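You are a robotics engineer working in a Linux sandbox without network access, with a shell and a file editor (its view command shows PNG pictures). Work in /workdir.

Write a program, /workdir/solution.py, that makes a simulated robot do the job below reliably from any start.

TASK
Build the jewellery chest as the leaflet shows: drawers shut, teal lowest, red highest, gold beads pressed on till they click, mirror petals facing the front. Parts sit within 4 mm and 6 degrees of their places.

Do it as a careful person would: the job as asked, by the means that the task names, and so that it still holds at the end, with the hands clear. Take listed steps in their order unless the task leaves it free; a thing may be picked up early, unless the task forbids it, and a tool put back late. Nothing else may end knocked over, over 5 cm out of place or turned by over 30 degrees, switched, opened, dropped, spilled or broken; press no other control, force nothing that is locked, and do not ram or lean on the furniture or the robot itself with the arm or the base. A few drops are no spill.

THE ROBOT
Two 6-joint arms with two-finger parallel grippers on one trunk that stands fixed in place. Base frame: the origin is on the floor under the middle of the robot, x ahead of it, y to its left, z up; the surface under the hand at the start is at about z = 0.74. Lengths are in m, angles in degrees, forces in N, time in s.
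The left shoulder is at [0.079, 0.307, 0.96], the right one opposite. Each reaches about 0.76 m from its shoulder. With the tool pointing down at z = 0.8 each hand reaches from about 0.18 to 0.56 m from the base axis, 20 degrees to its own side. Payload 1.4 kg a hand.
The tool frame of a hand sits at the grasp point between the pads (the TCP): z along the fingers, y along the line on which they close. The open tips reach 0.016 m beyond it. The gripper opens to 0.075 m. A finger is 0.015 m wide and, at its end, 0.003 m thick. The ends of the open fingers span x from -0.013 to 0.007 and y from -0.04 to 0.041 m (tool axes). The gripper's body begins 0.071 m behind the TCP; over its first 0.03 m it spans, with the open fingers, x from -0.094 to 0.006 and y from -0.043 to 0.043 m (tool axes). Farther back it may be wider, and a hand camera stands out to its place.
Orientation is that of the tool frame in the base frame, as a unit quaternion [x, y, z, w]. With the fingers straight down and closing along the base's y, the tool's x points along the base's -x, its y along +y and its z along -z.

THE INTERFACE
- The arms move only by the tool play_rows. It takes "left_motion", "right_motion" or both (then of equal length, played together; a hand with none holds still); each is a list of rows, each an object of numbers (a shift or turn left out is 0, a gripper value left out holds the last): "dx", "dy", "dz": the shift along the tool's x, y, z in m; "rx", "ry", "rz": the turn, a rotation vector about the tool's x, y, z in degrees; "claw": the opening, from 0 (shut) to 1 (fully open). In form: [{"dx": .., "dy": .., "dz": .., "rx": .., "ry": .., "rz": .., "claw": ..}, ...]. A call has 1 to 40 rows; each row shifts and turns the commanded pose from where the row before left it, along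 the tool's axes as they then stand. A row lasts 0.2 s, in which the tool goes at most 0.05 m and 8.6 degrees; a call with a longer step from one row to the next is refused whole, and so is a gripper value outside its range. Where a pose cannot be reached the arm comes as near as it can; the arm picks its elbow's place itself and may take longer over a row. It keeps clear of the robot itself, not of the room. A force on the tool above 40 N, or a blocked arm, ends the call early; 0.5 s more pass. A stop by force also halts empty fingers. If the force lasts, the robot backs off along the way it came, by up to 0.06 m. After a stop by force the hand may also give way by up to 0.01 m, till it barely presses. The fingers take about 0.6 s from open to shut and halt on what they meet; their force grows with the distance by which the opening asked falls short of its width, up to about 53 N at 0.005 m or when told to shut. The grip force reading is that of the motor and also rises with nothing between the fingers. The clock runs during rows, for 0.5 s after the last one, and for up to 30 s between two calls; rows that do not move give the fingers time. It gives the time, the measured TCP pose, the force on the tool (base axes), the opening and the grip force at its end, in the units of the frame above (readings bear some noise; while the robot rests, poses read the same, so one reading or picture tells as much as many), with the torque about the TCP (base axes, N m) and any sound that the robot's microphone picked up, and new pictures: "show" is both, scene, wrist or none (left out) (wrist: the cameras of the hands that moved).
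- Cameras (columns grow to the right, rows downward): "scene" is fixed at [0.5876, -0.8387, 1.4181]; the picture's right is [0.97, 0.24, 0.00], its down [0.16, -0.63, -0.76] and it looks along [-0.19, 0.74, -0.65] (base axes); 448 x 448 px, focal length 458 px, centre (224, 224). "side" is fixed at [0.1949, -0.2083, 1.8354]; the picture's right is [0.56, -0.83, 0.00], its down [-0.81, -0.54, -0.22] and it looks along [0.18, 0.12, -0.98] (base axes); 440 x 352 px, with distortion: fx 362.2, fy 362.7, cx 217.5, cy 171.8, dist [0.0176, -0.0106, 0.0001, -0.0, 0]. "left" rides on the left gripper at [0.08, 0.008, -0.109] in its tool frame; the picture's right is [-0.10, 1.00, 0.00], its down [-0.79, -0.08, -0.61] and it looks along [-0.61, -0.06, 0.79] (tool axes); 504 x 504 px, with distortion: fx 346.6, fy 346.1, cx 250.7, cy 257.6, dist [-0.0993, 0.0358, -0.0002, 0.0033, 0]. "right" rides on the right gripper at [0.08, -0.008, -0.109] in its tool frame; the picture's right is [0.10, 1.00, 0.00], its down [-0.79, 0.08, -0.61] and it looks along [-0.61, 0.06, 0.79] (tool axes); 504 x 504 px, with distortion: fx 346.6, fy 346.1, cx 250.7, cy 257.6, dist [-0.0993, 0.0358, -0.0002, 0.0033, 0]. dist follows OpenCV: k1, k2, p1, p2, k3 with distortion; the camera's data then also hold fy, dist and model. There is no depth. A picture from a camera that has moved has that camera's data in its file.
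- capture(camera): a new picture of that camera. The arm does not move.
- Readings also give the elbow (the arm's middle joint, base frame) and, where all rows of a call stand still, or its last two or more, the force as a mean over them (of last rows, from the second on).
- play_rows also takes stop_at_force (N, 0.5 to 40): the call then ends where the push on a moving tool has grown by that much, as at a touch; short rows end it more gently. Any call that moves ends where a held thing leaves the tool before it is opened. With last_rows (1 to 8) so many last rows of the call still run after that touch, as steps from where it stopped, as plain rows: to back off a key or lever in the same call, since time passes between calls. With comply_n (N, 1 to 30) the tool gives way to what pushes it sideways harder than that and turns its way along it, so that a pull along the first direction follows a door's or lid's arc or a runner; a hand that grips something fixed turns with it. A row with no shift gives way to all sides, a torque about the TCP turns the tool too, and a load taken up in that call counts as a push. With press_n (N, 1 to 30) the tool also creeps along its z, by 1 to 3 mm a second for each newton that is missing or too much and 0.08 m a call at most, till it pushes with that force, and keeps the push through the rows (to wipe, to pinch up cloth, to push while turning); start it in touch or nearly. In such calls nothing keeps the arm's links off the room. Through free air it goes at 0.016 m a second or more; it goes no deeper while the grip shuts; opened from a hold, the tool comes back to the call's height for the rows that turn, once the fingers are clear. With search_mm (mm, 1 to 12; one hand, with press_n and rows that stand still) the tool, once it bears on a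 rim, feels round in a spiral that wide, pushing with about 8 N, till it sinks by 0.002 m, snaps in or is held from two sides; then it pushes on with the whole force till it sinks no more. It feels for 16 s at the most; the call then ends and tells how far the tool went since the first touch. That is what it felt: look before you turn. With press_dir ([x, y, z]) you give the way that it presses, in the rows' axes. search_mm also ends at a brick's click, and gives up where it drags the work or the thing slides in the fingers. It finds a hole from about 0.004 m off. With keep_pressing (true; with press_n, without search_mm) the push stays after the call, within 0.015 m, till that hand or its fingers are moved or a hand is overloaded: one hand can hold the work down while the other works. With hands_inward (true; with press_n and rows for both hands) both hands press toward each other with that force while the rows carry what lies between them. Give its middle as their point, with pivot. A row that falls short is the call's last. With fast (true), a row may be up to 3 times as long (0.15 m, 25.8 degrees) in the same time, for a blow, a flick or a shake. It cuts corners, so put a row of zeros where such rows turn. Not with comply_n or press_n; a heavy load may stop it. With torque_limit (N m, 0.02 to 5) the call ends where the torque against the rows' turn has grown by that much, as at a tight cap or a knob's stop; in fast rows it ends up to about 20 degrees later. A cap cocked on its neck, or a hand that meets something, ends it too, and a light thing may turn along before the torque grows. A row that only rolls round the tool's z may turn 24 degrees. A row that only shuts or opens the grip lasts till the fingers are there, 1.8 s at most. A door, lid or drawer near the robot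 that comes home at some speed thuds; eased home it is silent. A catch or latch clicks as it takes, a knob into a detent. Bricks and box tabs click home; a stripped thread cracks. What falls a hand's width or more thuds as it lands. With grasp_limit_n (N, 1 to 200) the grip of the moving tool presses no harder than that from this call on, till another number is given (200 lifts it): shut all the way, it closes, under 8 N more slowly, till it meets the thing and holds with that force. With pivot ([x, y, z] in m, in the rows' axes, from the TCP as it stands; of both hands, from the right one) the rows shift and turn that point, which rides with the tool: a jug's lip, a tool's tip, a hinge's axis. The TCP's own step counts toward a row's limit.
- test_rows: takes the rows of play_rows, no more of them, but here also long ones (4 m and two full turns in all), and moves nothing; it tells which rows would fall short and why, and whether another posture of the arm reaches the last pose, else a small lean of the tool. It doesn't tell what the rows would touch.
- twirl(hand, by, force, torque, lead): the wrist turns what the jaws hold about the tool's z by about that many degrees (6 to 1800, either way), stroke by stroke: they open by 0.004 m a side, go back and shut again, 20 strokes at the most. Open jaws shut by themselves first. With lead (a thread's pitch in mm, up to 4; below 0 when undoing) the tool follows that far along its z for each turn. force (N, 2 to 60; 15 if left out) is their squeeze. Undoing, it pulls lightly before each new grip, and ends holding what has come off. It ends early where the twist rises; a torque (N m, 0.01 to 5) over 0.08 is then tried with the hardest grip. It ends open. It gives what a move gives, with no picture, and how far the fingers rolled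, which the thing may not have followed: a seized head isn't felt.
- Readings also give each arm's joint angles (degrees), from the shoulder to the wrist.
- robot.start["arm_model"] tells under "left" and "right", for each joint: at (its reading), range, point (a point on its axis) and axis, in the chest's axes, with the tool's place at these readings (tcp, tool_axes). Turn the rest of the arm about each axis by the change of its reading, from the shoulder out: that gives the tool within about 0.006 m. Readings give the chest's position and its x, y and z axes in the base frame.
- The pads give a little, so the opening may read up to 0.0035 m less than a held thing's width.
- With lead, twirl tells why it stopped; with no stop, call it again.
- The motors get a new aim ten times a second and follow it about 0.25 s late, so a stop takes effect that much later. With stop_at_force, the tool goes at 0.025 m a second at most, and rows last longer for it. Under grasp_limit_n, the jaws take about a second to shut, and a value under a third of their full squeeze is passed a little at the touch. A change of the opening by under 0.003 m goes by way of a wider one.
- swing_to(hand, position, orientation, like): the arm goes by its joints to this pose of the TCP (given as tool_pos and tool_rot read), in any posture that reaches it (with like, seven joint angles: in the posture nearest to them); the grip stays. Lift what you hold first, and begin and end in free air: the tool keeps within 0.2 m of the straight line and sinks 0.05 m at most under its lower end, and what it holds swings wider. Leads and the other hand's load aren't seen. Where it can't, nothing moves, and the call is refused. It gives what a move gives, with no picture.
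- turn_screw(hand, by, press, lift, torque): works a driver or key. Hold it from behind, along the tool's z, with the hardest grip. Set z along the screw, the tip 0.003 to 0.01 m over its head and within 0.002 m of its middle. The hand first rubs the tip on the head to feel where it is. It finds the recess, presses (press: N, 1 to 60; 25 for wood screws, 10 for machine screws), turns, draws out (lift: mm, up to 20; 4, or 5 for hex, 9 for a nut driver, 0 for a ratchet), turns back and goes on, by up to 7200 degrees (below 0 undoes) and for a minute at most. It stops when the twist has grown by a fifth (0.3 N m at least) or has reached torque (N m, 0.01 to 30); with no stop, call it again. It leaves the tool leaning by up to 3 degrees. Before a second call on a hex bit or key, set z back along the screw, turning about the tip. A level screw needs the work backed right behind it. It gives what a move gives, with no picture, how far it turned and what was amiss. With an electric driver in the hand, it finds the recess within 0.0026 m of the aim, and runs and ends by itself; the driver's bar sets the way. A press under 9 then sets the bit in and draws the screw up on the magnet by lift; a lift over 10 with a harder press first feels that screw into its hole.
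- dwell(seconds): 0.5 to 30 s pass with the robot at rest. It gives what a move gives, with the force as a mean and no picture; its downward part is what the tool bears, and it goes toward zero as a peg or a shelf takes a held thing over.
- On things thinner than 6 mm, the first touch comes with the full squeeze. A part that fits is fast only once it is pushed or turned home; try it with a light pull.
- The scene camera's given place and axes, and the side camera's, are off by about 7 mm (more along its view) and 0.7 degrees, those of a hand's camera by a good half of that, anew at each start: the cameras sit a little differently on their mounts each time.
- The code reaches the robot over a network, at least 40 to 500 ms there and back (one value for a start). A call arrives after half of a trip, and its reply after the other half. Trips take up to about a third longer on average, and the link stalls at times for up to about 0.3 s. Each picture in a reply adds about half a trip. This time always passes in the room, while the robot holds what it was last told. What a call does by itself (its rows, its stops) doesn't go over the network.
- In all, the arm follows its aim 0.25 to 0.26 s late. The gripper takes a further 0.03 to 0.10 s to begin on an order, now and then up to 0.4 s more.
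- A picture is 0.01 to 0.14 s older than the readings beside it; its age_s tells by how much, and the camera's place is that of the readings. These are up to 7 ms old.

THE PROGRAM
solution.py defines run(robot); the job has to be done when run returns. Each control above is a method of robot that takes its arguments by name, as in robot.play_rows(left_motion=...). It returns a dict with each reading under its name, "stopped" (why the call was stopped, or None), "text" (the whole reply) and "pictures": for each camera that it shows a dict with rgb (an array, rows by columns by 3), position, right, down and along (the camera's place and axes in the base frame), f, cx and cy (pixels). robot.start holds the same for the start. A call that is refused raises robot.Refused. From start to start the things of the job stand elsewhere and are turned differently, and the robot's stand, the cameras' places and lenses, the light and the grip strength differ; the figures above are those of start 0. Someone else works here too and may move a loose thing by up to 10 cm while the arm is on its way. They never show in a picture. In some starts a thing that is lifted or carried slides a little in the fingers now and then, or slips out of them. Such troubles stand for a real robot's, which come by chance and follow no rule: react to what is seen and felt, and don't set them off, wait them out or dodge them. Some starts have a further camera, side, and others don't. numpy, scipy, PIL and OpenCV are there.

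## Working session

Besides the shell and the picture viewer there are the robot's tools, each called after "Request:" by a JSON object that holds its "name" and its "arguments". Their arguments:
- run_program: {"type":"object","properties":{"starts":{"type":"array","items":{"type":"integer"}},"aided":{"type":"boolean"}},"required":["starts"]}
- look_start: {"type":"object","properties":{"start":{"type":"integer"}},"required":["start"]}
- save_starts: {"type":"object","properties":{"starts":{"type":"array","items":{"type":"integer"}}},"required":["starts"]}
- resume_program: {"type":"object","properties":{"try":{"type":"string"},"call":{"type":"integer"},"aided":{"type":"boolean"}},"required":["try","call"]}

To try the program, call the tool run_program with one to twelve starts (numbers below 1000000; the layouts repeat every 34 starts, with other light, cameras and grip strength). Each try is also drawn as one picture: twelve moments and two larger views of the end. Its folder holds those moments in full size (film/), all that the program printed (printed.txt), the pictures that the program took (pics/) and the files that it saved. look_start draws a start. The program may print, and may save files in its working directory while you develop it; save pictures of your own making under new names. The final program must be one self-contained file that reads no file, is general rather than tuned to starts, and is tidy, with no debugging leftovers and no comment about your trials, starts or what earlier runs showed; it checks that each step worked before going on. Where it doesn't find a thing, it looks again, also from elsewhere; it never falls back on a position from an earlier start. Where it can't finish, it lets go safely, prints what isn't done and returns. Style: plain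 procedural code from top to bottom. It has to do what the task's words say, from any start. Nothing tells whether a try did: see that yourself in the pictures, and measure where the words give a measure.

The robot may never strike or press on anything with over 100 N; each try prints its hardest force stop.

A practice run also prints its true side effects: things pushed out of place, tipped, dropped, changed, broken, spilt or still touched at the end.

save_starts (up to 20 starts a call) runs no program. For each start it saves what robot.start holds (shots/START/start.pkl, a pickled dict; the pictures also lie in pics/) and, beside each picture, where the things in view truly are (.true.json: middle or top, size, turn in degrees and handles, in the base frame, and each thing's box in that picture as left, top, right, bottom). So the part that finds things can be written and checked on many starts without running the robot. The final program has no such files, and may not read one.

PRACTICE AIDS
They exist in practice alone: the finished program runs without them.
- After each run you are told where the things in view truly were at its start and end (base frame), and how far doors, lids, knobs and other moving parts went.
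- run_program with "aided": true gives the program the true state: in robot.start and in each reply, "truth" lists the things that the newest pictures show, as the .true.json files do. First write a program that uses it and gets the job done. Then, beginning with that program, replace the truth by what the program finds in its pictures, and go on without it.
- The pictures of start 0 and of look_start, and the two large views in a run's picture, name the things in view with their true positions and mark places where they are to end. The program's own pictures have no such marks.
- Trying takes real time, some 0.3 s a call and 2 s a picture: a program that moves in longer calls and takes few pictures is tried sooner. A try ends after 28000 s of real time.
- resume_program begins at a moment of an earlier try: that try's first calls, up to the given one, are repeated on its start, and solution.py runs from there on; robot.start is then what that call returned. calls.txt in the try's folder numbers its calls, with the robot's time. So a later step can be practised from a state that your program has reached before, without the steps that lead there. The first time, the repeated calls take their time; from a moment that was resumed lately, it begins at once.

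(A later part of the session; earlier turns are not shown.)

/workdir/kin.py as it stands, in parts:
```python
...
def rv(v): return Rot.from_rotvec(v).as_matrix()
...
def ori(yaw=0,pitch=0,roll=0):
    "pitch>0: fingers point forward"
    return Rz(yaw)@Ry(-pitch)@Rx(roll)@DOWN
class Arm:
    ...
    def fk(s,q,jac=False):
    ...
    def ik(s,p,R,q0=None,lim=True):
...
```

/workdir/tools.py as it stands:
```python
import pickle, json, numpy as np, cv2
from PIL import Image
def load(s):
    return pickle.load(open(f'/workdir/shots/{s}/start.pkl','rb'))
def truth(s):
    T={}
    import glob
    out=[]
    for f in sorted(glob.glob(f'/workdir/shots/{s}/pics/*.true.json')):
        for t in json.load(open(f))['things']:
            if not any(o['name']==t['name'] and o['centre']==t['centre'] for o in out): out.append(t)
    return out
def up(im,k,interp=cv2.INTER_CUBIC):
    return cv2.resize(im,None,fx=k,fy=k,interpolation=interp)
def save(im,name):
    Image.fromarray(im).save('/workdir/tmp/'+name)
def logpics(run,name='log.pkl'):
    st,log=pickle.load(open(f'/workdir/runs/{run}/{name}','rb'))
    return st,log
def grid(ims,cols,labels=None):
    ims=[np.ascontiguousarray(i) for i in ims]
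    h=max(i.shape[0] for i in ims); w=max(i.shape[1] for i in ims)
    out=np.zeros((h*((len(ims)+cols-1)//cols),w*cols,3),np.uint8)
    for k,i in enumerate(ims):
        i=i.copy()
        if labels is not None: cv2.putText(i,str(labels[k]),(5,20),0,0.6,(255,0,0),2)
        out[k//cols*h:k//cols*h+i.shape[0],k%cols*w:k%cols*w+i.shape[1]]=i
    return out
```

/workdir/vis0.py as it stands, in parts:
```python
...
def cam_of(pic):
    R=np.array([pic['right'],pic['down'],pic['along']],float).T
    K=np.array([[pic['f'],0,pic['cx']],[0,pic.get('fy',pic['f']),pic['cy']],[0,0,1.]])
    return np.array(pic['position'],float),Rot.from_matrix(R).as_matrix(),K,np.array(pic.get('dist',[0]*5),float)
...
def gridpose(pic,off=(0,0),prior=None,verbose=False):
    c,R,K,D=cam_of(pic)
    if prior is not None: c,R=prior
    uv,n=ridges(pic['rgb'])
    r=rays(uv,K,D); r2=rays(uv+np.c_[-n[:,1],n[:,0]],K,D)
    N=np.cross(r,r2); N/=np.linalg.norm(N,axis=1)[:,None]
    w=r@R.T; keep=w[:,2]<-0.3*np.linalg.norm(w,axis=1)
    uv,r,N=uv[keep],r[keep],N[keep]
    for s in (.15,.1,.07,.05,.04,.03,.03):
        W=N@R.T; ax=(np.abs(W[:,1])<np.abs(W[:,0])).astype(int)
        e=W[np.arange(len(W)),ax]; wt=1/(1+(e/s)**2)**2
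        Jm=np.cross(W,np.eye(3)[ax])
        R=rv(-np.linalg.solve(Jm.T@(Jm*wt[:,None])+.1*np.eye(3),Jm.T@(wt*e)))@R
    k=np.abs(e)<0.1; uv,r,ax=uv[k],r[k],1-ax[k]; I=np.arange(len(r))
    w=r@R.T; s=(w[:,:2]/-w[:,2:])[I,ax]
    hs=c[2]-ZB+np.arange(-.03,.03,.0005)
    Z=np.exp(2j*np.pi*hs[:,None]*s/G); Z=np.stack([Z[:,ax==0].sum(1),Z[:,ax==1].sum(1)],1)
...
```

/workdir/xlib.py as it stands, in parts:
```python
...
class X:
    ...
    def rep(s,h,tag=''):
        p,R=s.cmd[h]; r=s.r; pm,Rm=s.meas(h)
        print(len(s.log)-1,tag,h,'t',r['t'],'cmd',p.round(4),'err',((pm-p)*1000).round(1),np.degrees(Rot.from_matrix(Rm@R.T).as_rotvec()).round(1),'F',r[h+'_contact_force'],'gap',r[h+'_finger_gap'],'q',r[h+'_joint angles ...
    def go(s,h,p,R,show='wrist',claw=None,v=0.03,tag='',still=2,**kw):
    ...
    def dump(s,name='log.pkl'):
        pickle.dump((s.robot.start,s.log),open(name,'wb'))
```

View /workdir/tmp/a.png

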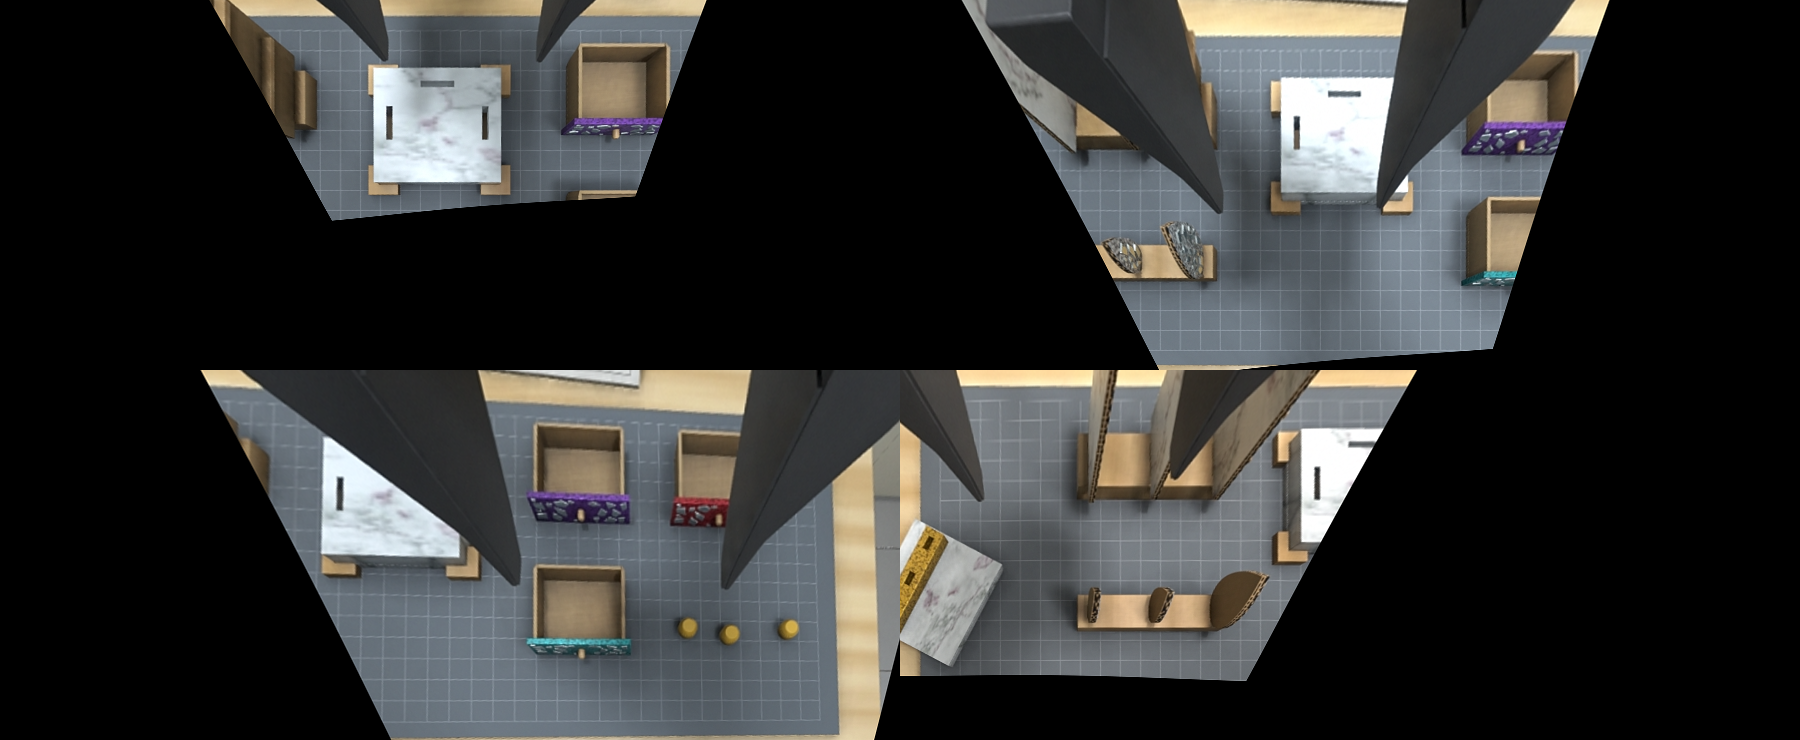

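```bash
cd /workdir; cat > solution.py <<'E'
import sys,time; sys.path.insert(0,'/workdir')
from xlib import *
def run(robot):
    x=X(robot); go=x.go; st=robot.start
    import builtins
    rng=np.random.default_rng(1)
    t0=time.time()
    A={h:Arm(st,h) for h in('left','right')}
    def ok(h,p,R):
        a=A[h]; q,e=a.ik(np.array(p),R,[20,40,70,50,90,0],lim=False)
        return e<1e-4 and np.all(q>a.rng[:,0]+6) and np.all(q<a.rng[:,1]-6) and q[2]>20
    x.rep=lambda h,tag='': (X.rep(x,h,tag) if (x.r['stopped'] or 'short' in x.r['text'] or tag) else None)
    for h,sg in(('right',-1),('left',1)):
        home=x.cmd[h]
        k=0
        while k<22:
            p=[rng.uniform(.36,.56),rng.uniform(-.42,-.05) if sg<0 else rng.uniform(0,.22),rng.uniform(.92,.98)]
            if sg<0 and p[1]<-.2: p[2]-=rng.uniform(0,.09)
            R=ori(rng.uniform(-70,70)-sg*20,rng.uniform(-10,35),rng.uniform(-10,10))
            p0,R0=x.cmd[h]; w=Rot.from_matrix(R0.T@R).as_rotvec()
            if not all(ok(h,p0+(p-p0)*t,R0@rv(w*t)) for t in np.linspace(.2,1,5)): continue
            if (p0[1]>-.2)!=(p[1]>-.2) and sg<0 and min(p0[2],p[2])<.9: continue
            k+=1
            go(h,p,R,still=4)
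            if k%6==0:
                for d in([.004,.004,.004],[-.008,-.008,-.008]):
                    go(h,x.cmd[h][0]+d,x.cmd[h][1]@rv(np.array(d)*4),still=4)
        go(h,x.cmd[h][0]*[1,1,0]+[0,0,.96],x.cmd[h][1],show='none')
        go(h,[.42,sg*.44,.92],ori(0,5),show='none')
        for c in (1,.75,.5,.25,0):
            go(h,[.42,sg*.44,.92],ori(0,5),claw=c,still=5,tag=f'claw{c}')
        go(h,*home,claw=1,show='none')
    print('time',time.time()-t0)
    go('left',[.36,.10,1.02],ori(-90,40),show='none')
    go('right',[.33,-.12,1.02],ori(90,45),show='both',tag='see')
    x.log.append(('left','see',None,robot.capture(camera='left')))
    go('right',[.33,-.12,1.0],ori(0,40),show='both',tag='see')
    x.log.append(('left','see',None,robot.capture(camera='left')))
    x.log.append(('side','see',None,robot.capture(camera='side')))
    q=Rot.from_matrix(ori(10,20)).as_quat()
    r=robot.swing_to(hand='right',position=[.4,-.25,.95],orientation=list(q)); print(r['text'])
    x.dump()
E
cp solution.py tmp/exp3.py
```

```text
(no output)
```

Request:
{"name": "run_program", "arguments": {"starts": [0,2]}}

```text
start 0: the program ran to its end; ended at 209 s after 79 calls; force stops 0; side effects: none; picture: runs/006_start0/film.png
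truly, at the start (base frame, m): chest side panel middle [0.53, -0.018, 0.816], turned 0.0 degrees; chest side panel middle [0.53, 0.04, 0.816], turned 0.0 degrees; chest back panel middle [0.53, 0.101, 0.816], turned 0.0 degrees; marble chest top middle [0.409, 0.253, 0.759], turned -28.0 degrees; teal chest drawer middle [0.403, -0.315, 0.765], turned -90.0 degrees; purple chest drawer middle [0.533, -0.315, 0.765], turned -90.0 degrees; red chest drawer middle [0.533, -0.445, 0.765], turned -90.0 degrees; tall crest petal middle [0.391, -0.016, 0.791], turned 0.0 degrees; short crest petal middle [0.39, 0.042, 0.779], turned 0.0 degrees; short crest petal middle [0.39, 0.1, 0.779], turned 0.0 degrees; gold drawer bead middle [0.395, -0.415, 0.755], turned -90.0 degrees; gold drawer bead middle [0.389, -0.456, 0.755], turned -72.0 degrees; gold drawer bead middle [0.395, -0.515, 0.755], turned -90.0 degrees; grey project board middle [0.455, -0.15, 0.753], turned -90.0 degrees; marble chest plinth middle [0.503, -0.15, 0.759], turned -90.0 degrees
truly, at the end (base frame, m): chest side panel middle [0.53, -0.018, 0.816], turned 0.0 degrees; chest side panel middle [0.53, 0.04, 0.816], turned 0.0 degrees; chest back panel middle [0.53, 0.101, 0.816], turned 0.0 degrees; marble chest top middle [0.409, 0.253, 0.759], turned -28.0 degrees; teal chest drawer middle [0.403, -0.315, 0.765], turned -90.0 degrees; purple chest drawer middle [0.533, -0.315, 0.765], turned -90.0 degrees; red chest drawer middle [0.533, -0.445, 0.765], turned -90.0 degrees; tall crest petal middle [0.391, -0.016, 0.791], turned 0.0 degrees; short crest petal middle [0.39, 0.1, 0.779], turned 0.0 degrees; gold drawer bead middle [0.395, -0.415, 0.755], turned -90.0 degrees; gold drawer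 bead middle [0.389, -0.456, 0.755], turned -72.0 degrees; gold drawer bead middle [0.395, -0.515, 0.755], turned -90.0 degrees; marble chest plinth middle [0.503, -0.15, 0.759], turned -90.0 degrees; grey project board middle [0.455, -0.15, 0.753], turned -90.0 degrees; chest leaflet middle [0.755, -0.167, 0.873], turned -94.0 degrees
3, -0.3] gap 0.0561 q [-19.8, 30.5, 0.0, 78.5, 66.2, 88.2, -19.8] None []
32 claw0.5 right t 94.6 cmd [ 0.42 -0.44  0.92] err [-2.   1.   1.1] [ 0.1 -0.   0.1] F [0.3, 0.7, -0.1] gap 0.038 q [-19.8, 30.5, 0.0, 78.5, 66.2, 88.2, -19.8] None []
33 claw0.25 right t 96.7 cmd [ 0.42 -0.44  0.92] err [-2.1  1.   1. ] [ 0.1 -0.2 -0.1] F [-0.5, 0.1, 0.7] gap 0.019 q [-19.8, 30.5, 0.0, 78.5, 66.2, 88.2, -19.6] None []
34 claw0 right t 98.7 cmd [ 0.42 -0.44  0.92] err [-2.1  1.   1. ] [ 0.1 -0.2 -0.1] F [-0.1, 0.6, 0.6] gap 0.0 q [-19.8, 30.5, 0.0, 78.5, 66.2, 88.2, -19.7] None []
66 claw1 left t 185.8 cmd [0.42 0.44 0.92] err [-1.8 -1.9 -0.3] [-0.   0.3  0.2] F [-2.4, -0.5, -0.7] gap 0.0751 q [-19.6, 30.8, 0.0, 78.3, 66.4, 88.4, -19.4] None []
67 claw0.75 left t 187.8 cmd [0.42 0.44 0.92] err [-0.3 -0.5  1.3] [-0.   0.1  0.3] F [-1.2, -0.9, 0.3] gap 0.056 q [-19.7, 31.0, 0.0, 77.7, 66.6, 88.4, -19.4] None []
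68 claw0.5 left t 189.8 cmd [0.42 0.44 0.92] err [-0.1 -0.4  1.3] [ 0.   0.1 -0.1] F [-2.1, -0.8, -0.4] gap 0.0379 q [-19.7, 31.0, 0.0, 77.7, 66.6, 88.4, -19.7] None []
69 claw0.25 left t 192.2 cmd [0.42 0.44 0.92] err [-0.2 -0.3  1.3] [ 0.  -0.  -0.1] F [0.1, -0.3, 0.2] gap 0.019 q [-19.7, 31.0, 0.0, 77.7, 66.6, 88.4, -19.7] None []
70 claw0 left t 194.3 cmd [0.42 0.44 0.92] err [-0.2 -0.2  1.3] [ 0.  -0.  -0.1] F [-1.0, 0.5, 0.6] gap 0.0 q [-19.7, 31.0, 0.0, 77.7, 66.6, 88.4, -19.7] None []
time 226.79837703704834
73 see right t 204.0 cmd [ 0.33 -0.12  1.02] err [ 1.6 -1.5 -0.5] [-0.4 -0.2 -0.9] F [-0.8, -0.5, -1.5] gap 0.0751 q [19.1, -2.3, 0.0, 102.6, 60.9, 48.8, -63.1] None []
75 see right t 207.7 cmd [ 0.33 -0.12  1.  ] err [ 1.1  0.7 -0.6] [ 0.5 -0.3 -0.1] F [0.1, 0.0, -0.4] gap 0.0751 q [42.3, -9.9, 0.0, 114.3, 43.3, 115.5, 35.0] None []
t: 209.2
left_tool_pos: [0.3578, 0.1041, 1.0193]
left_tool_rot: [0.66, 0.671, -0.242, 0.236]
left_contact_force: [-0.9, 1.9, -0.2]
left_wrist_torque: [0.05, 0.01, 0.0]
left_finger_gap: 0.0746
left_finger_force: 0.0
left_joint angles: [22.5, 6.5, 0.0, 91.8, 64.2, 54.0, -60.8]
left_elbow: [0.1063, 0.2802, 1.2241]
right_tool_pos: [0.3999, -0.2491, 0.9508]
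right_tool_rot: [-0.088, 0.98, 0.014, 0.18]
right_contact_force: [-3.1, -0.5, -1.7]
right_wrist_torque: [-0.03, -0.05, -0.02]
right_finger_gap: 0.0751
right_finger_force: 0.1
right_joint angles: [8.6, 6.3, 0.0, 104.6, 48.3, 89.8, -1.5]
right_elbow: [0.1083, -0.2926, 1.2235]
chest position: [0.0, 0.0, 0.9601]
chest axes: [[1.0, 0.0, 0.0], [0.0, 1.0, 0.0], [0.0, 0.0, 1.0]]

start 2: the program ran to its end; ended at 211 s after 79 calls; force stops 0; side effects: none; picture: runs/006_start2/film.png
truly, at the start (base frame, m): chest side panel middle [0.53, 0.031, 0.816], turned 0.0 degrees; chest side panel middle [0.53, 0.089, 0.816], turned 0.0 degrees; chest back panel middle [0.53, 0.151, 0.816], turned 0.0 degrees; marble chest top middle [0.501, 0.281, 0.759], turned -125.0 degrees; teal chest drawer middle [0.403, -0.265, 0.765], turned -90.0 degrees; purple chest drawer middle [0.533, -0.265, 0.765], turned -90.0 degrees; red chest drawer middle [0.533, -0.395, 0.765], turned -90.0 degrees; tall crest petal middle [0.391, 0.034, 0.791], turned 0.0 degrees; short crest petal middle [0.39, 0.092, 0.779], turned 0.0 degrees; short crest petal middle [0.39, 0.15, 0.779], turned 0.0 degrees; gold drawer bead middle [0.395, -0.365, 0.755], turned -90.0 degrees; gold drawer bead middle [0.395, -0.415, 0.755], turned -90.0 degrees; gold drawer bead middle [0.38, -0.446, 0.755], turned 0.0 degrees; grey project board middle [0.455, -0.1, 0.753], turned -90.0 degrees; marble chest plinth middle [0.503, -0.1, 0.759], turned -90.0 degrees
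truly, at the end (base frame, m): chest side panel middle [0.53, 0.031, 0.816], turned 0.0 degrees; chest side panel middle [0.53, 0.089, 0.816], turned 0.0 degrees; chest back panel middle [0.53, 0.151, 0.816], turned 0.0 degrees; marble chest top middle [0.501, 0.281, 0.759], turned -125.0 degrees; teal chest drawer middle [0.403, -0.265, 0.765], turned -90.0 degrees; purple chest drawer middle [0.533, -0.265, 0.765], turned -90.0 degrees; red chest drawer middle [0.533, -0.395, 0.765], turned -90.0 degrees; tall crest petal middle [0.391, 0.034, 0.791], turned 0.0 degrees; short crest petal middle [0.39, 0.092, 0.779], turned 0.0 degrees; short crest petal middle [0.39, 0.15, 0.779], turned 0.0 degrees; gold drawer bead middle [0.395, -0.365, 0.755], turned -90.0 degrees; gold drawer bead middle [0.395, -0.415, 0.755], turned -90.0 degrees; gold drawer bead middle [0.38, -0.446, 0.755], turned 0.0 degrees; marble chest plinth middle [0.503, -0.1, 0.759], turned -90.0 degrees; grey project board middle [0.455, -0.1, 0.753], turned -90.0 degrees; chest leaflet middle [0.785, -0.146, 0.873], turned -82.0 degrees
 0.4, -0.3] gap 0.0558 q [-19.7, 30.5, 0.0, 78.4, 66.0, 88.2, -19.7] None []
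32 claw0.5 right t 95.2 cmd [ 0.42 -0.44  0.92] err [-0.1  0.9  1.8] [-0.  -0.5  0.1] F [-0.6, 0.7, 0.3] gap 0.0377 q [-19.7, 30.5, 0.0, 78.4, 66.0, 88.2, -19.7] None []
33 claw0.25 right t 97.3 cmd [ 0.42 -0.44  0.92] err [-0.1  0.9  1.8] [-0.  -0.5  0.1] F [-1.2, 1.4, -0.3] gap 0.0189 q [-19.7, 30.5, 0.0, 78.4, 66.0, 88.2, -19.7] None []
34 claw0 right t 99.3 cmd [ 0.42 -0.44  0.92] err [0.  1.2 1.8] [-0.  -0.5  0.1] F [0.0, -0.1, -0.1] gap 0.0 q [-19.7, 30.5, 0.0, 78.4, 66.0, 88.2, -19.7] None []
66 claw1 left t 187.3 cmd [0.42 0.44 0.92] err [ 1.4 -0.1  2. ] [ 0.1 -0.2  0.1] F [-1.7, 0.0, -0.9] gap 0.0749 q [-19.7, 31.1, 0.0, 77.3, 66.6, 88.3, -19.5] None []
67 claw0.75 left t 189.4 cmd [0.42 0.44 0.92] err [1.9 0.1 1.5] [ 0.1 -0.4  0.1] F [-0.2, -0.2, 0.4] gap 0.056 q [-19.7, 31.1, 0.0, 77.4, 66.3, 88.3, -19.5] None []
68 claw0.5 left t 191.4 cmd [0.42 0.44 0.92] err [1.4 0.1 1.4] [ 0.2 -0.2 -0.2] F [-1.4, -0.8, -0.3] gap 0.0382 q [-19.7, 31.2, 0.0, 77.4, 66.5, 88.4, -19.8] None []
69 claw0.25 left t 193.4 cmd [0.42 0.44 0.92] err [1.5 0.5 1.5] [ 0.2 -0.2 -0.2] F [0.0, -0.6, 0.1] gap 0.0189 q [-19.7, 31.2, 0.0, 77.4, 66.4, 88.4, -19.8] None []
70 claw0 left t 195.5 cmd [0.42 0.44 0.92] err [1.5 0.6 1.5] [ 0.2 -0.2 -0.2] F [0.0, -0.3, 0.5] gap 0.0001 q [-19.7, 31.2, 0.0, 77.4, 66.4, 88.4, -19.8] None []
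time 226.89276885986328
73 see right t 205.3 cmd [ 0.33 -0.12  1.02] err [-0.1 -0.4 -1.3] [-0.1 -0.1 -0.2] F [-1.6, 0.2, -0.4] gap 0.0749 q [19.1, -2.3, 0.0, 102.8, 60.9, 48.4, -63.6] None []
75 see right t 209.1 cmd [ 0.33 -0.12  1.  ] err [ 0.1 -0.2 -1.1] [-0.2 -0.5  0.2] F [-1.2, -1.1, -0.1] gap 0.0749 q [42.6, -10.0, 0.0, 114.5, 43.3, 116.1, 34.7] None []
t: 210.6
left_tool_pos: [0.36, 0.1021, 1.0185]
left_tool_rot: [0.663, 0.667, -0.24, 0.239]
left_contact_force: [-1.8, 0.7, 0.3]
left_wrist_torque: [0.02, 0.04, -0.02]
left_finger_gap: 0.075
left_finger_force: 0.0
left_joint angles: [22.7, 6.9, 0.0, 91.6, 63.8, 54.0, -61.1]
left_elbow: [0.1075, 0.2806, 1.2216]
right_tool_pos: [0.3994, -0.2488, 0.9508]
right_tool_rot: [-0.086, 0.981, 0.015, 0.175]
right_contact_force: [-1.9, -0.3, -1.5]
right_wrist_torque: [0.01, -0.03, -0.01]
right_finger_gap: 0.0749
right_finger_force: 0.1
right_joint angles: [8.5, 6.8, 0.0, 103.9, 49.1, 89.5, -1.5]
right_elbow: [0.1072, -0.2911, 1.2222]
chest position: [0.0004, -0.0, 0.9601]
chest axes: [[1.0, 0.0, 0.0], [0.0, 1.0, 0.0], [0.0, 0.0, 1.0]]
```

```bash
cd /workdir; ls runs
```

```text
003_start0
004_start0
005_start1
006_start0
006_start2
```

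```bash
cd /workdir; sed -i 's/for s in (.15,.1,.07,.05,.04,.03,.03):/for s in (.2,.15,.1,.1,.07,.07,.05,.05,.04,.04,.03,.03,.03):/' vis0.py; cat > tmp/errfit.py <<'E'
import sys; sys.path.insert(0,'/workdir')
from tools import *; from vis0 import *
from scipy.optimize import least_squares
np.set_printoptions(suppress=True,precision=2,linewidth=200)
for run,off in (('006_start0',(.01,.01)),('006_start2',(.01,0.))):
  st,log=logpics(run)
  for h in('right','left'):
    a=Arm(st,h); D=[]
    for i,l in enumerate(log[:72]):
        if l[0]!=h or h not in l[3]['pictures'] or (h=='left' and 'claw' in l[1]): continue
        pic=l[3]['pictures'][h]; c0,R0,K,_=cam_of(pic)
        c,R,inf=gridpose(pic,off)
        q=np.array(l[3][h+'_joint angles'])[J]
        if inf['inl']<.8*inf['n']: print('bad',i,inf['inl'],inf['n']); continue
        D.append((i,q,c0,R0,c,R,np.array(l[3][h+'_tool_pos'])))
    pickle.dump(D,open(f'tmp/D_{run}_{h}.pkl','wb'))
    e=[a.fk(d[1])[0]-d[6] for d in D]; print('fk err',np.abs(e).max(0)*1000)
    def res(x,d):
        i,q,c0,R0,c,R,_=d
        p,Rt,Jm,P=a.fk(q,True); A=Jm[3:].T
        tau=np.zeros(6)
        for m,pt,k in ((1.3,(P[1]+P[2])/2,2),(1.,(P[2]+P[3])/2,3),(.4,P[3]*.3+P[4]*.7,4),(.4,P[5],5),(.6,p+Rt@[-.04,0,-.09],6)):
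            tau[:k]+=np.einsum('ij,ij->i',A[:k],np.cross(pt-P[:k],[0,0,-9.81*m]))
        p2,R2=a.fk(q+x[:6]+x[6:12]*tau)
        cc=p2+R2@(Rt.T@(c0-p)+x[12:15]/1000); RR=R2@rv(np.radians(x[15:18]))@Rt.T@R0
        dp=c-cc; dp[:2]-=G*np.round(dp[:2]/G)
        return np.r_[dp*1000,np.degrees(Rot.from_matrix(R@RR.T).as_rotvec())]
    x=np.zeros(18); pr=1/np.r_[[3]*6,[1]*6,[3]*3,[.4]*3]
    for w in ([0,0,1,3,3,3],[.1,.1,1,3,3,3],[1,1,1,3,3,3]):
        x=least_squares(lambda x:np.r_[np.concatenate([res(x,d)*w for d in D]),x*pr],x,loss='soft_l1').x
    E=np.array([res(x,d) for d in D])
    print(run,h,'off',x[:6],'comp',x[6:12],'cam',x[12:],'\n rms',E.std(0))
    if run=='006_start0' and h=='right':
        for d,e in zip(D,E): print(d[0],d[1],e)
E
python3 tmp/errfit.py; python3 -c "
from tools import *
st,log=logpics('006_start0')
ims=[log[73][3]['pictures']['scene']['rgb'],log[74][3]['pictures']['left']['rgb'],log[76][3]['pictures']['left']['rgb'],log[73][3]['pictures']['right']['rgb'],log[34][3]['pictures']['right']['rgb'],log[70][3]['pictures']['left']['rgb']]
save(grid(ims,3),'a.png')"
```

```text
fk err [0.55 0.7  0.58]
006_start0 right off [ 0.8  -1.73  2.46  1.93  1.92  1.32] comp [-0.    0.08 -0.2   0.86  1.07  0.04] cam [ 0.36 -1.03 -1.17  0.14 -0.35  0.06] 
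 rms [0.54 1.69 0.75 0.41 0.12 0.13]
0 [  5.   41.   54.5  72.4  81.7 -49. ] [-0.34  0.2   0.66  0.02 -0.04  0.07]
1 [ -5.   43.9  69.6  66.6  67.6 -89.5] [ 0.16 -0.48  0.76  0.27 -0.2  -0.02]
2 [-11.5  12.2 102.   47.   91.5  20.8] [ 0.19 -2.54  1.1   0.6  -0.08  0.08]
3 [29.9 52.7 40.7 76.7 99.7  6.6] [-1.76 -0.31 -1.94 -0.34 -0.11 -0.18]
4 [ 27.5  33.   68.8  57.1 107.3  37.4] [-0.93  0.75 -1.11 -0.22  0.03  0.22]
5 [ 18.5  33.3  72.3  63.6  71.5 -45.2] [ 0.29  1.13  1.1  -0.28  0.05  0.1 ]
6 [ 18.9  34.4  69.7  64.9  72.2 -44.1] [ 0.48 -0.52  0.85 -0.29  0.06 -0.15]
7 [ 17.9  33.2  74.5  62.8  70.2 -46.9] [ 0.15  1.27  0.82 -0.28  0.09  0.13]
8 [ 32.2  12.5 102.7  47.4 114.   65.5] [-0.33  0.24 -0.57 -0.4   0.08 -0.19]
9 [  3.2  43.4  53.9  68.3  71.5 -35.9] [-0.44 -0.72  0.32  0.1  -0.13  0.1 ]
10 [  2.2  22.8  99.4  58.1  93.2 -82.5] [ 0.17  0.82  0.18  0.17 -0.04 -0.04]
11 [ -1.2  38.2  60.7  63.2  63.7 -43.4] [-0.34 -1.47  1.02  0.2  -0.2   0.11]
12 [26.9 24.7 85.6 63.9 87.9 24.5] [ 0.15  0.81 -0.31 -0.35  0.07 -0.23]
13 [21.9 12.4 97.7 41.2 93.1 10.2] [-0.31  1.22 -0.53 -0.21 -0.11  0.22]
14 [22.2 13.5 94.8 43.3 93.9 11.1] [ 0.32 -0.17  0.09 -0.16 -0.12 -0.07]
15 [ 21.2  11.  100.8  38.9  92.2   8.7] [-0.15  1.1  -0.02 -0.24 -0.06  0.19]
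16 [  6.4  40.4  60.3  74.1  89.5 -82.8] [-0.45  1.06 -0.23  0.16  0.02  0.04]
17 [ -5.4  15.5 104.2  55.3  94.5  26.2] [-0.01 -2.48  1.29  0.6   0.04  0.02]
18 [  8.9  41.3  70.3  62.6  86.6 -42.1] [-0.02 -1.32  0.15 -0.04  0.02 -0.19]
19 [-11.9  32.   80.   64.1  87.9  -6. ] [-0.44 -2.25 -0.21  0.57 -0.15  0.01]
20 [  2.8  24.6  91.5  35.8 108.7  27.8] [ 0.69 -2.96  0.44  0.35 -0.05 -0.15]
21 [ 31.4  42.2  58.8  79.3  92.8 -20.7] [-0.68  1.67 -0.59 -0.47 -0.12 -0.26]
22 [ 31.9  45.   53.3  82.5  93.3 -19.8] [-0.63  1.58 -0.8  -0.43 -0.12 -0.24]
23 [ 31.3  40.7  63.   76.7  91.6 -22.3] [-1.26  3.28 -0.84 -0.57 -0.04  0.05]
24 [ 27.   27.5  77.7  68.8  72.7 -59.1] [-0.72  2.62  1.21 -0.52  0.01  0.07]
25 [ 21.4  26.3  79.8  64.2 102.8  17.5] [-0.98  1.48 -0.17 -0.2   0.    0.08]
26 [ 33.3  45.   51.   72.1  92.2 -20.3] [-0.77  1.14 -0.39 -0.61 -0.08 -0.18]
27 [  7.5  29.8  83.2  62.4  82.2 -21.2] [ 0.35 -0.27  0.15 -0.02  0.07 -0.  ]
30 [-19.8  30.5  78.5  66.2  88.2 -19.9] [-0.88 -2.33 -0.67  0.61 -0.35 -0.  ]
31 [-19.8  30.5  78.5  66.2  88.2 -19.8] [-0.71 -2.3  -0.52  0.62 -0.31  0.02]
32 [-19.8  30.5  78.5  66.2  88.2 -19.8] [-0.61 -2.35 -0.52  0.63 -0.29 -0.02]
33 [-19.8  30.5  78.5  66.2  88.2 -19.6] [-0.76 -2.53 -0.53  0.65 -0.29 -0.01]
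34 [-19.8  30.5  78.5  66.2  88.2 -19.7] [-0.74 -2.54 -0.43  0.64 -0.28 -0.03]
fk err [0.51 0.72 0.66]
006_start0 left off [-0.7   0.37 -3.3  -4.87  0.1   4.61] comp [-0.   -0.04  0.64 -0.45  0.88 -0.03] cam [-2.02  1.58 -2.08 -0.17  0.15 -0.1 ] 
 rms [2.59 2.32 5.79 1.48 1.75 0.78]
fk err [0.91 0.61 0.76]
006_start2 right off [ 0.86 -2.84  3.29 -2.78  1.62  0.33] comp [-0.    0.13 -0.36  0.59  1.31  0.04] cam [ 2.68  7.31 -0.26  0.04  0.19 -0.13] 
 rms [0.69 2.27 0.56 0.14 0.11 0.11]
fk err [0.86 0.52 0.52]
006_start2 left off [-0.27  1.96 -2.18  0.65  1.16 -1.17] comp [ 0.   -0.06  0.24 -0.26 -0.06 -0.02] cam [-0.16  2.57 -6.9  -0.02  0.04 -0.07] 
 rms [0.95 1.55 0.71 0.24 0.19 0.2 ]
```

View /workdir/tmp/a.png

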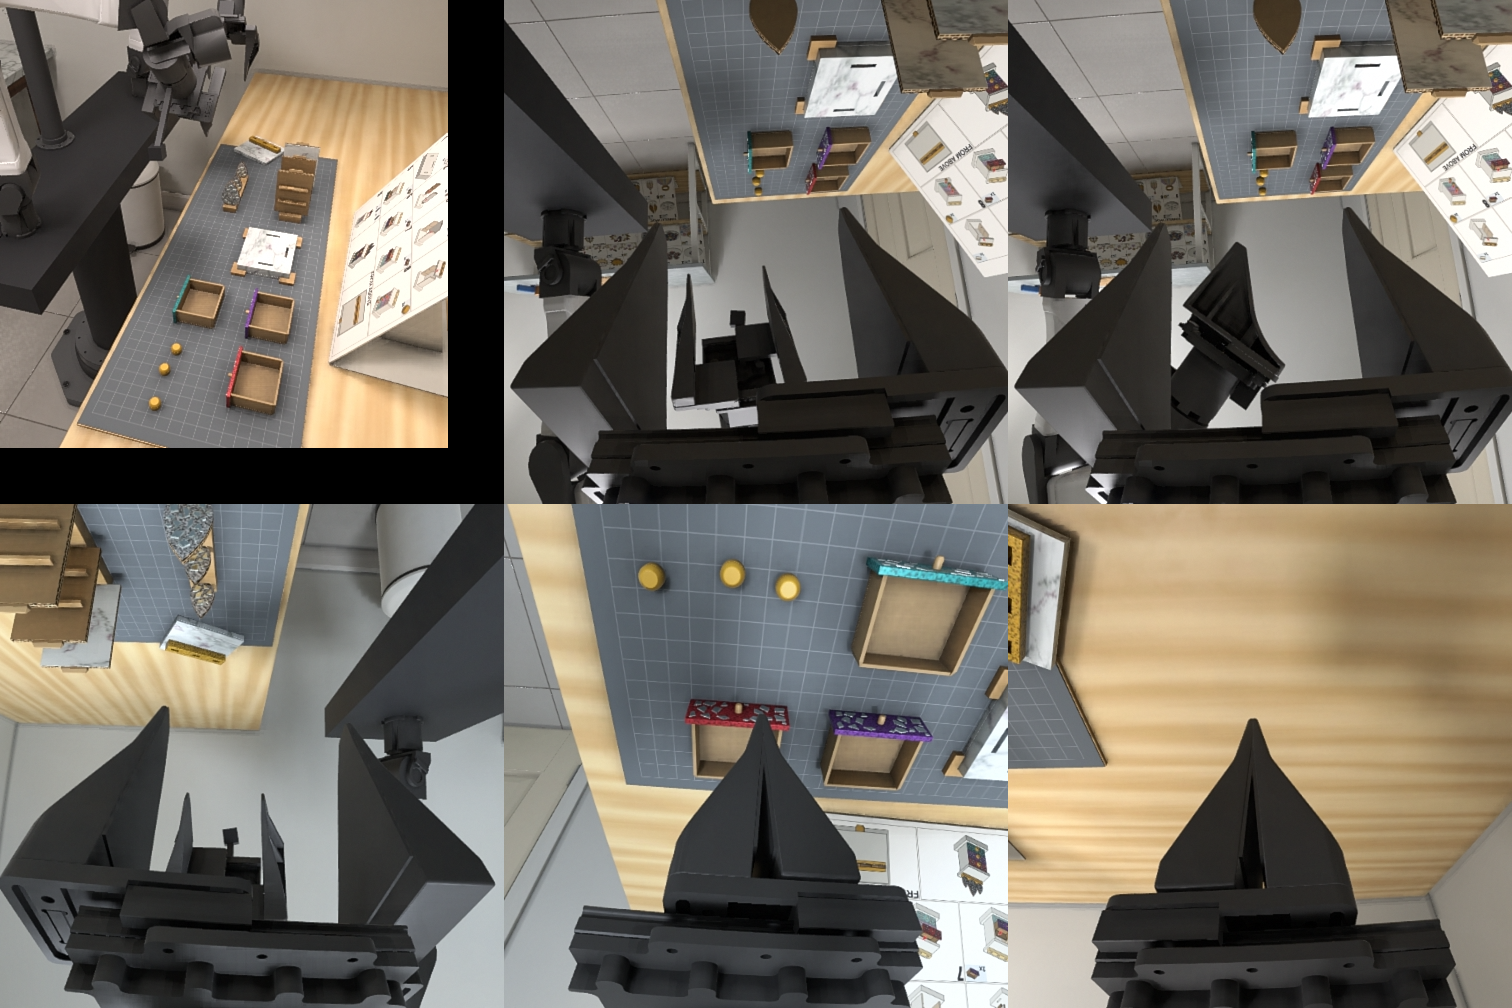

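```bash
cd /workdir; cat > tmp/errfit2.py <<'E'
import sys; sys.path.insert(0,'/workdir')
from tools import *; from vis0 import *
from scipy.optimize import least_squares
np.set_printoptions(suppress=True,precision=2,linewidth=200)
for run,off in (('006_start0',(.01,.01)),('006_start2',(.01,0.))):
  st,log=logpics(run)
  for h in('right','left'):
    a=Arm(st,h); D=pickle.load(open(f'tmp/D_{run}_{h}.pkl','rb'))
    D=[d for d in D if d[0] not in (31,32,33,34)]
    pre=[]
    for d in D:
        i,q,c0,R0,c,R,_=d
        p,Rt,Jm,P=a.fk(q,True); A=Jm[3:].T
        tau=np.zeros(6)
        for m,pt,k in ((1.3,(P[1]+P[2])/2,2),(1.,(P[2]+P[3])/2,3),(.4,P[3]*.3+P[4]*.7,4),(.4,P[5],5),(.6,p+Rt@[-.04,0,-.09],6)):
            tau[:k]+=np.einsum('ij,ij->i',A[:k],np.cross(pt-P[:k],[0,0,-9.81*m]))
        qp=np.array((log[i-1][3] if i else st)[h+'_joint angles'])[J]
        pre.append((p,Rt,tau,np.clip((q-qp)/.4,-1,1)))
    def res(x,d,pr):
        i,q,c0,R0,c,R,_=d; p,Rt,tau,sg=pr
        p2,R2=a.fk(q+x[:6]+x[6:12]*tau-x[24:30]*sg)
        B=rv(np.radians(x[18:21])); p2=B@(p2-a.pt[0])+a.pt[0]+x[21:24]/1000; R2=B@R2
        cc=p2+R2@(Rt.T@(c0-p)+x[12:15]/1000); RR=R2@rv(np.radians(x[15:18]))@Rt.T@R0
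        dp=c-cc; dp[:2]-=G*np.round(dp[:2]/G)
        return np.r_[dp*1000,np.degrees(Rot.from_matrix(R@RR.T).as_rotvec())]
    x=np.zeros(30); pr=1/np.r_[[3]*6,[.5]*6,[3]*3,[.4]*3,1,1,1,3,3,3,[.3]*6]
    for w in ([0,0,1,3,3,3],[.1,.1,1,3,3,3],[1,1,1,5,5,5]):
        x=least_squares(lambda x:np.r_[np.concatenate([res(x,d,p)*w for d,p in zip(D,pre)]),x*pr],x,loss='cauchy' if w[0] else 'soft_l1').x
    E=np.array([res(x,d,p) for d,p in zip(D,pre)])
    print(run,h,'off',x[:6],'comp',x[6:12],'cam',x[12:18],'\n base',x[18:24],'lash',x[24:],'\n rms',E.std(0),'mad',np.median(np.abs(E),0)*1.48)
    for d,e in zip(D,E):
        if np.abs(e).max()>2.5: print(d[0],d[1],e)
    if h=='right': print(np.mean([p[2] for p in pre],0))
E
python3 tmp/errfit2.py
```

```text
006_start0 right off [0.58 0.77 0.18 2.11 1.58 1.26] comp [ 0.    0.04  0.07  0.38  1.29 -0.  ] cam [-0.74 -1.66 -2.37  0.09 -0.25  0.07] 
 base [-0.06 -1.42  0.06 -3.29 -0.72  0.01] lash [ 0.12  0.03  0.01 -0.    0.02 -0.01] 
 rms [0.4  0.4  0.43 0.06 0.08 0.04] mad [0.42 0.35 0.37 0.06 0.09 0.03]
[ 0.    9.03  5.02  0.37  0.01 -0.  ]
006_start0 left off [-0.14  0.59 -0.53 -5.43 -0.51  5.34] comp [0.   0.04 0.18 0.1  0.85 0.  ] cam [-0.94  1.37  0.67 -0.42  0.1  -0.07] 
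 base [ 0.14 -1.06  0.02  4.07  5.31  4.57] lash [ 0.14 -0.01  0.01  0.04  0.05  0.03] 
 rms [2.29 2.14 6.14 1.47 1.8  0.71] mad [0.55 0.42 0.37 0.07 0.08 0.04]
37 [33.3 54.4 35.3 73.6 94.4 36. ] [ 0.01  0.02  4.6  -0.93 -1.63  0.01]
39 [ 14.7  40.4  53.8  61.8 106.7  16.8] [ 0.51  0.12 -2.45 -5.69 -2.66 -3.83]
57 [30.6 59.2 27.2 81.6 91.9  9.7] [ 4.52 -2.78 15.56 -2.94 -4.88 -0.07]
58 [30.3 63.1 18.3 86.8 91.1  8.1] [ 4.73 -1.78 22.92 -4.63 -7.42 -0.16]
59 [31.6 52.9 36.8 74.8 93.1 11. ] [  6.42   9.14 -12.16   0.7    1.13   0.01]
60 [ 30.1  28.9  75.8  48.3  79.9 -18.5] [-7.69  5.81 -9.52  1.33  2.11 -0.02]
63 [30.6 54.6 33.4 74.8 88.3  2.3] [ 1.12 -1.08  6.77 -1.2  -2.05 -0.16]
006_start2 right off [ 0.45 -0.3  -0.61 -2.49  1.58 -0.04] comp [0.   0.04 0.1  0.18 1.22 0.  ] cam [ 1.27  6.33 -0.77 -0.14  0.24 -0.04] 
 base [-0.   -0.4   0.05 -7.25  1.47  0.96] lash [ 0.1   0.02  0.01  0.01  0.02 -0.  ] 
 rms [0.39 0.34 0.39 0.04 0.05 0.05] mad [0.4  0.35 0.29 0.03 0.05 0.06]
[ 0.    9.01  5.03  0.37  0.01 -0.  ]
006_start2 left off [ 0.02  0.51  0.2   0.62  0.51 -0.69] comp [0.   0.05 0.06 0.33 0.94 0.  ] cam [ 1.89  3.02 -3.88 -0.01 -0.2  -0.04] 
 base [ 0.11 -1.28 -0.    9.29 -0.45 -0.39] lash [ 0.15  0.   -0.03 -0.    0.06  0.04] 
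 rms [0.51 0.42 0.59 0.05 0.08 0.04] mad [0.26 0.36 0.52 0.05 0.06 0.05]
```

```bash
cd /workdir; python3 -c "
from tools import *
np.set_printoptions(suppress=True,precision=2,linewidth=200)
from kin import *
st,log=logpics('006_start0')
for i in (36,37,38,39,56,57,58,59,60,61,63):
    h,_,(p,R),r=log[i]; print(i,r['t'],(np.array(r[h+'_tool_pos'])-p)*1000,np.degrees(Rot.from_matrix(Rot.from_quat(r[h+'_tool_rot']).as_matrix()@R.T).as_rotvec()),r[h+'_joint angles'],r['pictures'][h]['age_s'],r[h+'_contact_force'])
f=lambda im:(255*(im/255.)**.55).astype(np.uint8)
ims=[up(f(log[i][3]['pictures']['left']['rgb'])[190:],2) for i in (66,68,70)]+[up(f(log[76][3]['pictures']['left']['rgb'])[220:460,120:320],2.6)]
for im in ims[:3]:
    for u in range(0,504,50): cv2.line(im,(2*u,0),(2*u,8),(255,0,0)); cv2.putText(im,str(u),(2*u,20),0,.4,(255,0,0))
    for v in range(200,504,50): cv2.line(im,(0,2*(v-190)),(8,2*(v-190)),(255,0,0)); cv2.putText(im,str(v),(10,2*(v-190)+4),0,.4,(255,0,0))
save(grid(ims,2),'a.png')"
```

```text
36 105.5 [-0.75  2.05  0.43] [0.02 0.23 0.04] [40.7, 28.0, 0.0, 70.5, 59.5, 101.1, 24.3] 0.031 [-1.7, 1.2, -1.1]
37 107.5 [ 1.18 -0.56  1.89] [ 0.33 -0.42 -0.08] [33.3, 54.4, 0.0, 35.3, 73.6, 94.4, 36.0] 0.041 [2.6, -1.6, 1.3]
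38 111.1 [ 3.67 -1.02 -2.89] [0.08 0.08 0.62] [41.1, 35.9, 0.0, 68.3, 63.0, 84.0, -20.9] 0.044 [1.7, -1.5, 0.2]
39 114.7 [-0.76 -1.81  1.81] [-0.11  0.23 -0.42] [14.7, 40.4, 0.0, 53.8, 61.8, 106.7, 16.8] 0.022 [-1.9, 0.9, -0.5]
56 161.6 [-1.1  -2.31  3.99] [-0.18  0.17 -0.1 ] [17.7, 32.2, 0.0, 75.6, 46.8, 102.0, 36.2] 0.022 [0.1, 0.1, 0.9]
57 164.5 [-0.09  2.92 -7.91] [0.64 1.17 0.16] [30.6, 59.2, 0.0, 27.2, 81.6, 91.9, 9.7] 0.025 [4.3, -2.7, 1.3]
58 166.1 [-3.69  0.12 -7.11] [ 0.73  0.54 -0.07] [30.3, 63.1, 0.0, 18.3, 86.8, 91.1, 8.1] 0.027 [2.2, -1.8, 0.0]
59 167.7 [ 2.71 -0.18  6.09] [-0.7  -1.18 -0.41] [31.6, 52.9, 0.0, 36.8, 74.8, 93.1, 11.0] 0.039 [-6.2, 4.2, -2.2]
60 170.3 [ -7.93   3.4  -12.91] [ 1.63  1.94 -0.07] [30.1, 28.9, 0.0, 75.8, 48.3, 79.9, -18.5] 0.022 [-2.1, 1.5, -1.3]
61 172.4 [ 0.06  0.44 -0.81] [ 0.17  0.24 -0.21] [35.8, 32.5, 0.0, 69.5, 60.3, 89.4, -1.6] 0.043 [-1.2, 1.7, -1.5]
63 179.1 [-0.18  0.66 -7.82] [0.66 1.2  0.26] [30.6, 54.6, 0.0, 33.4, 74.8, 88.3, 2.3] 0.033 [5.7, -2.6, 2.1]
```

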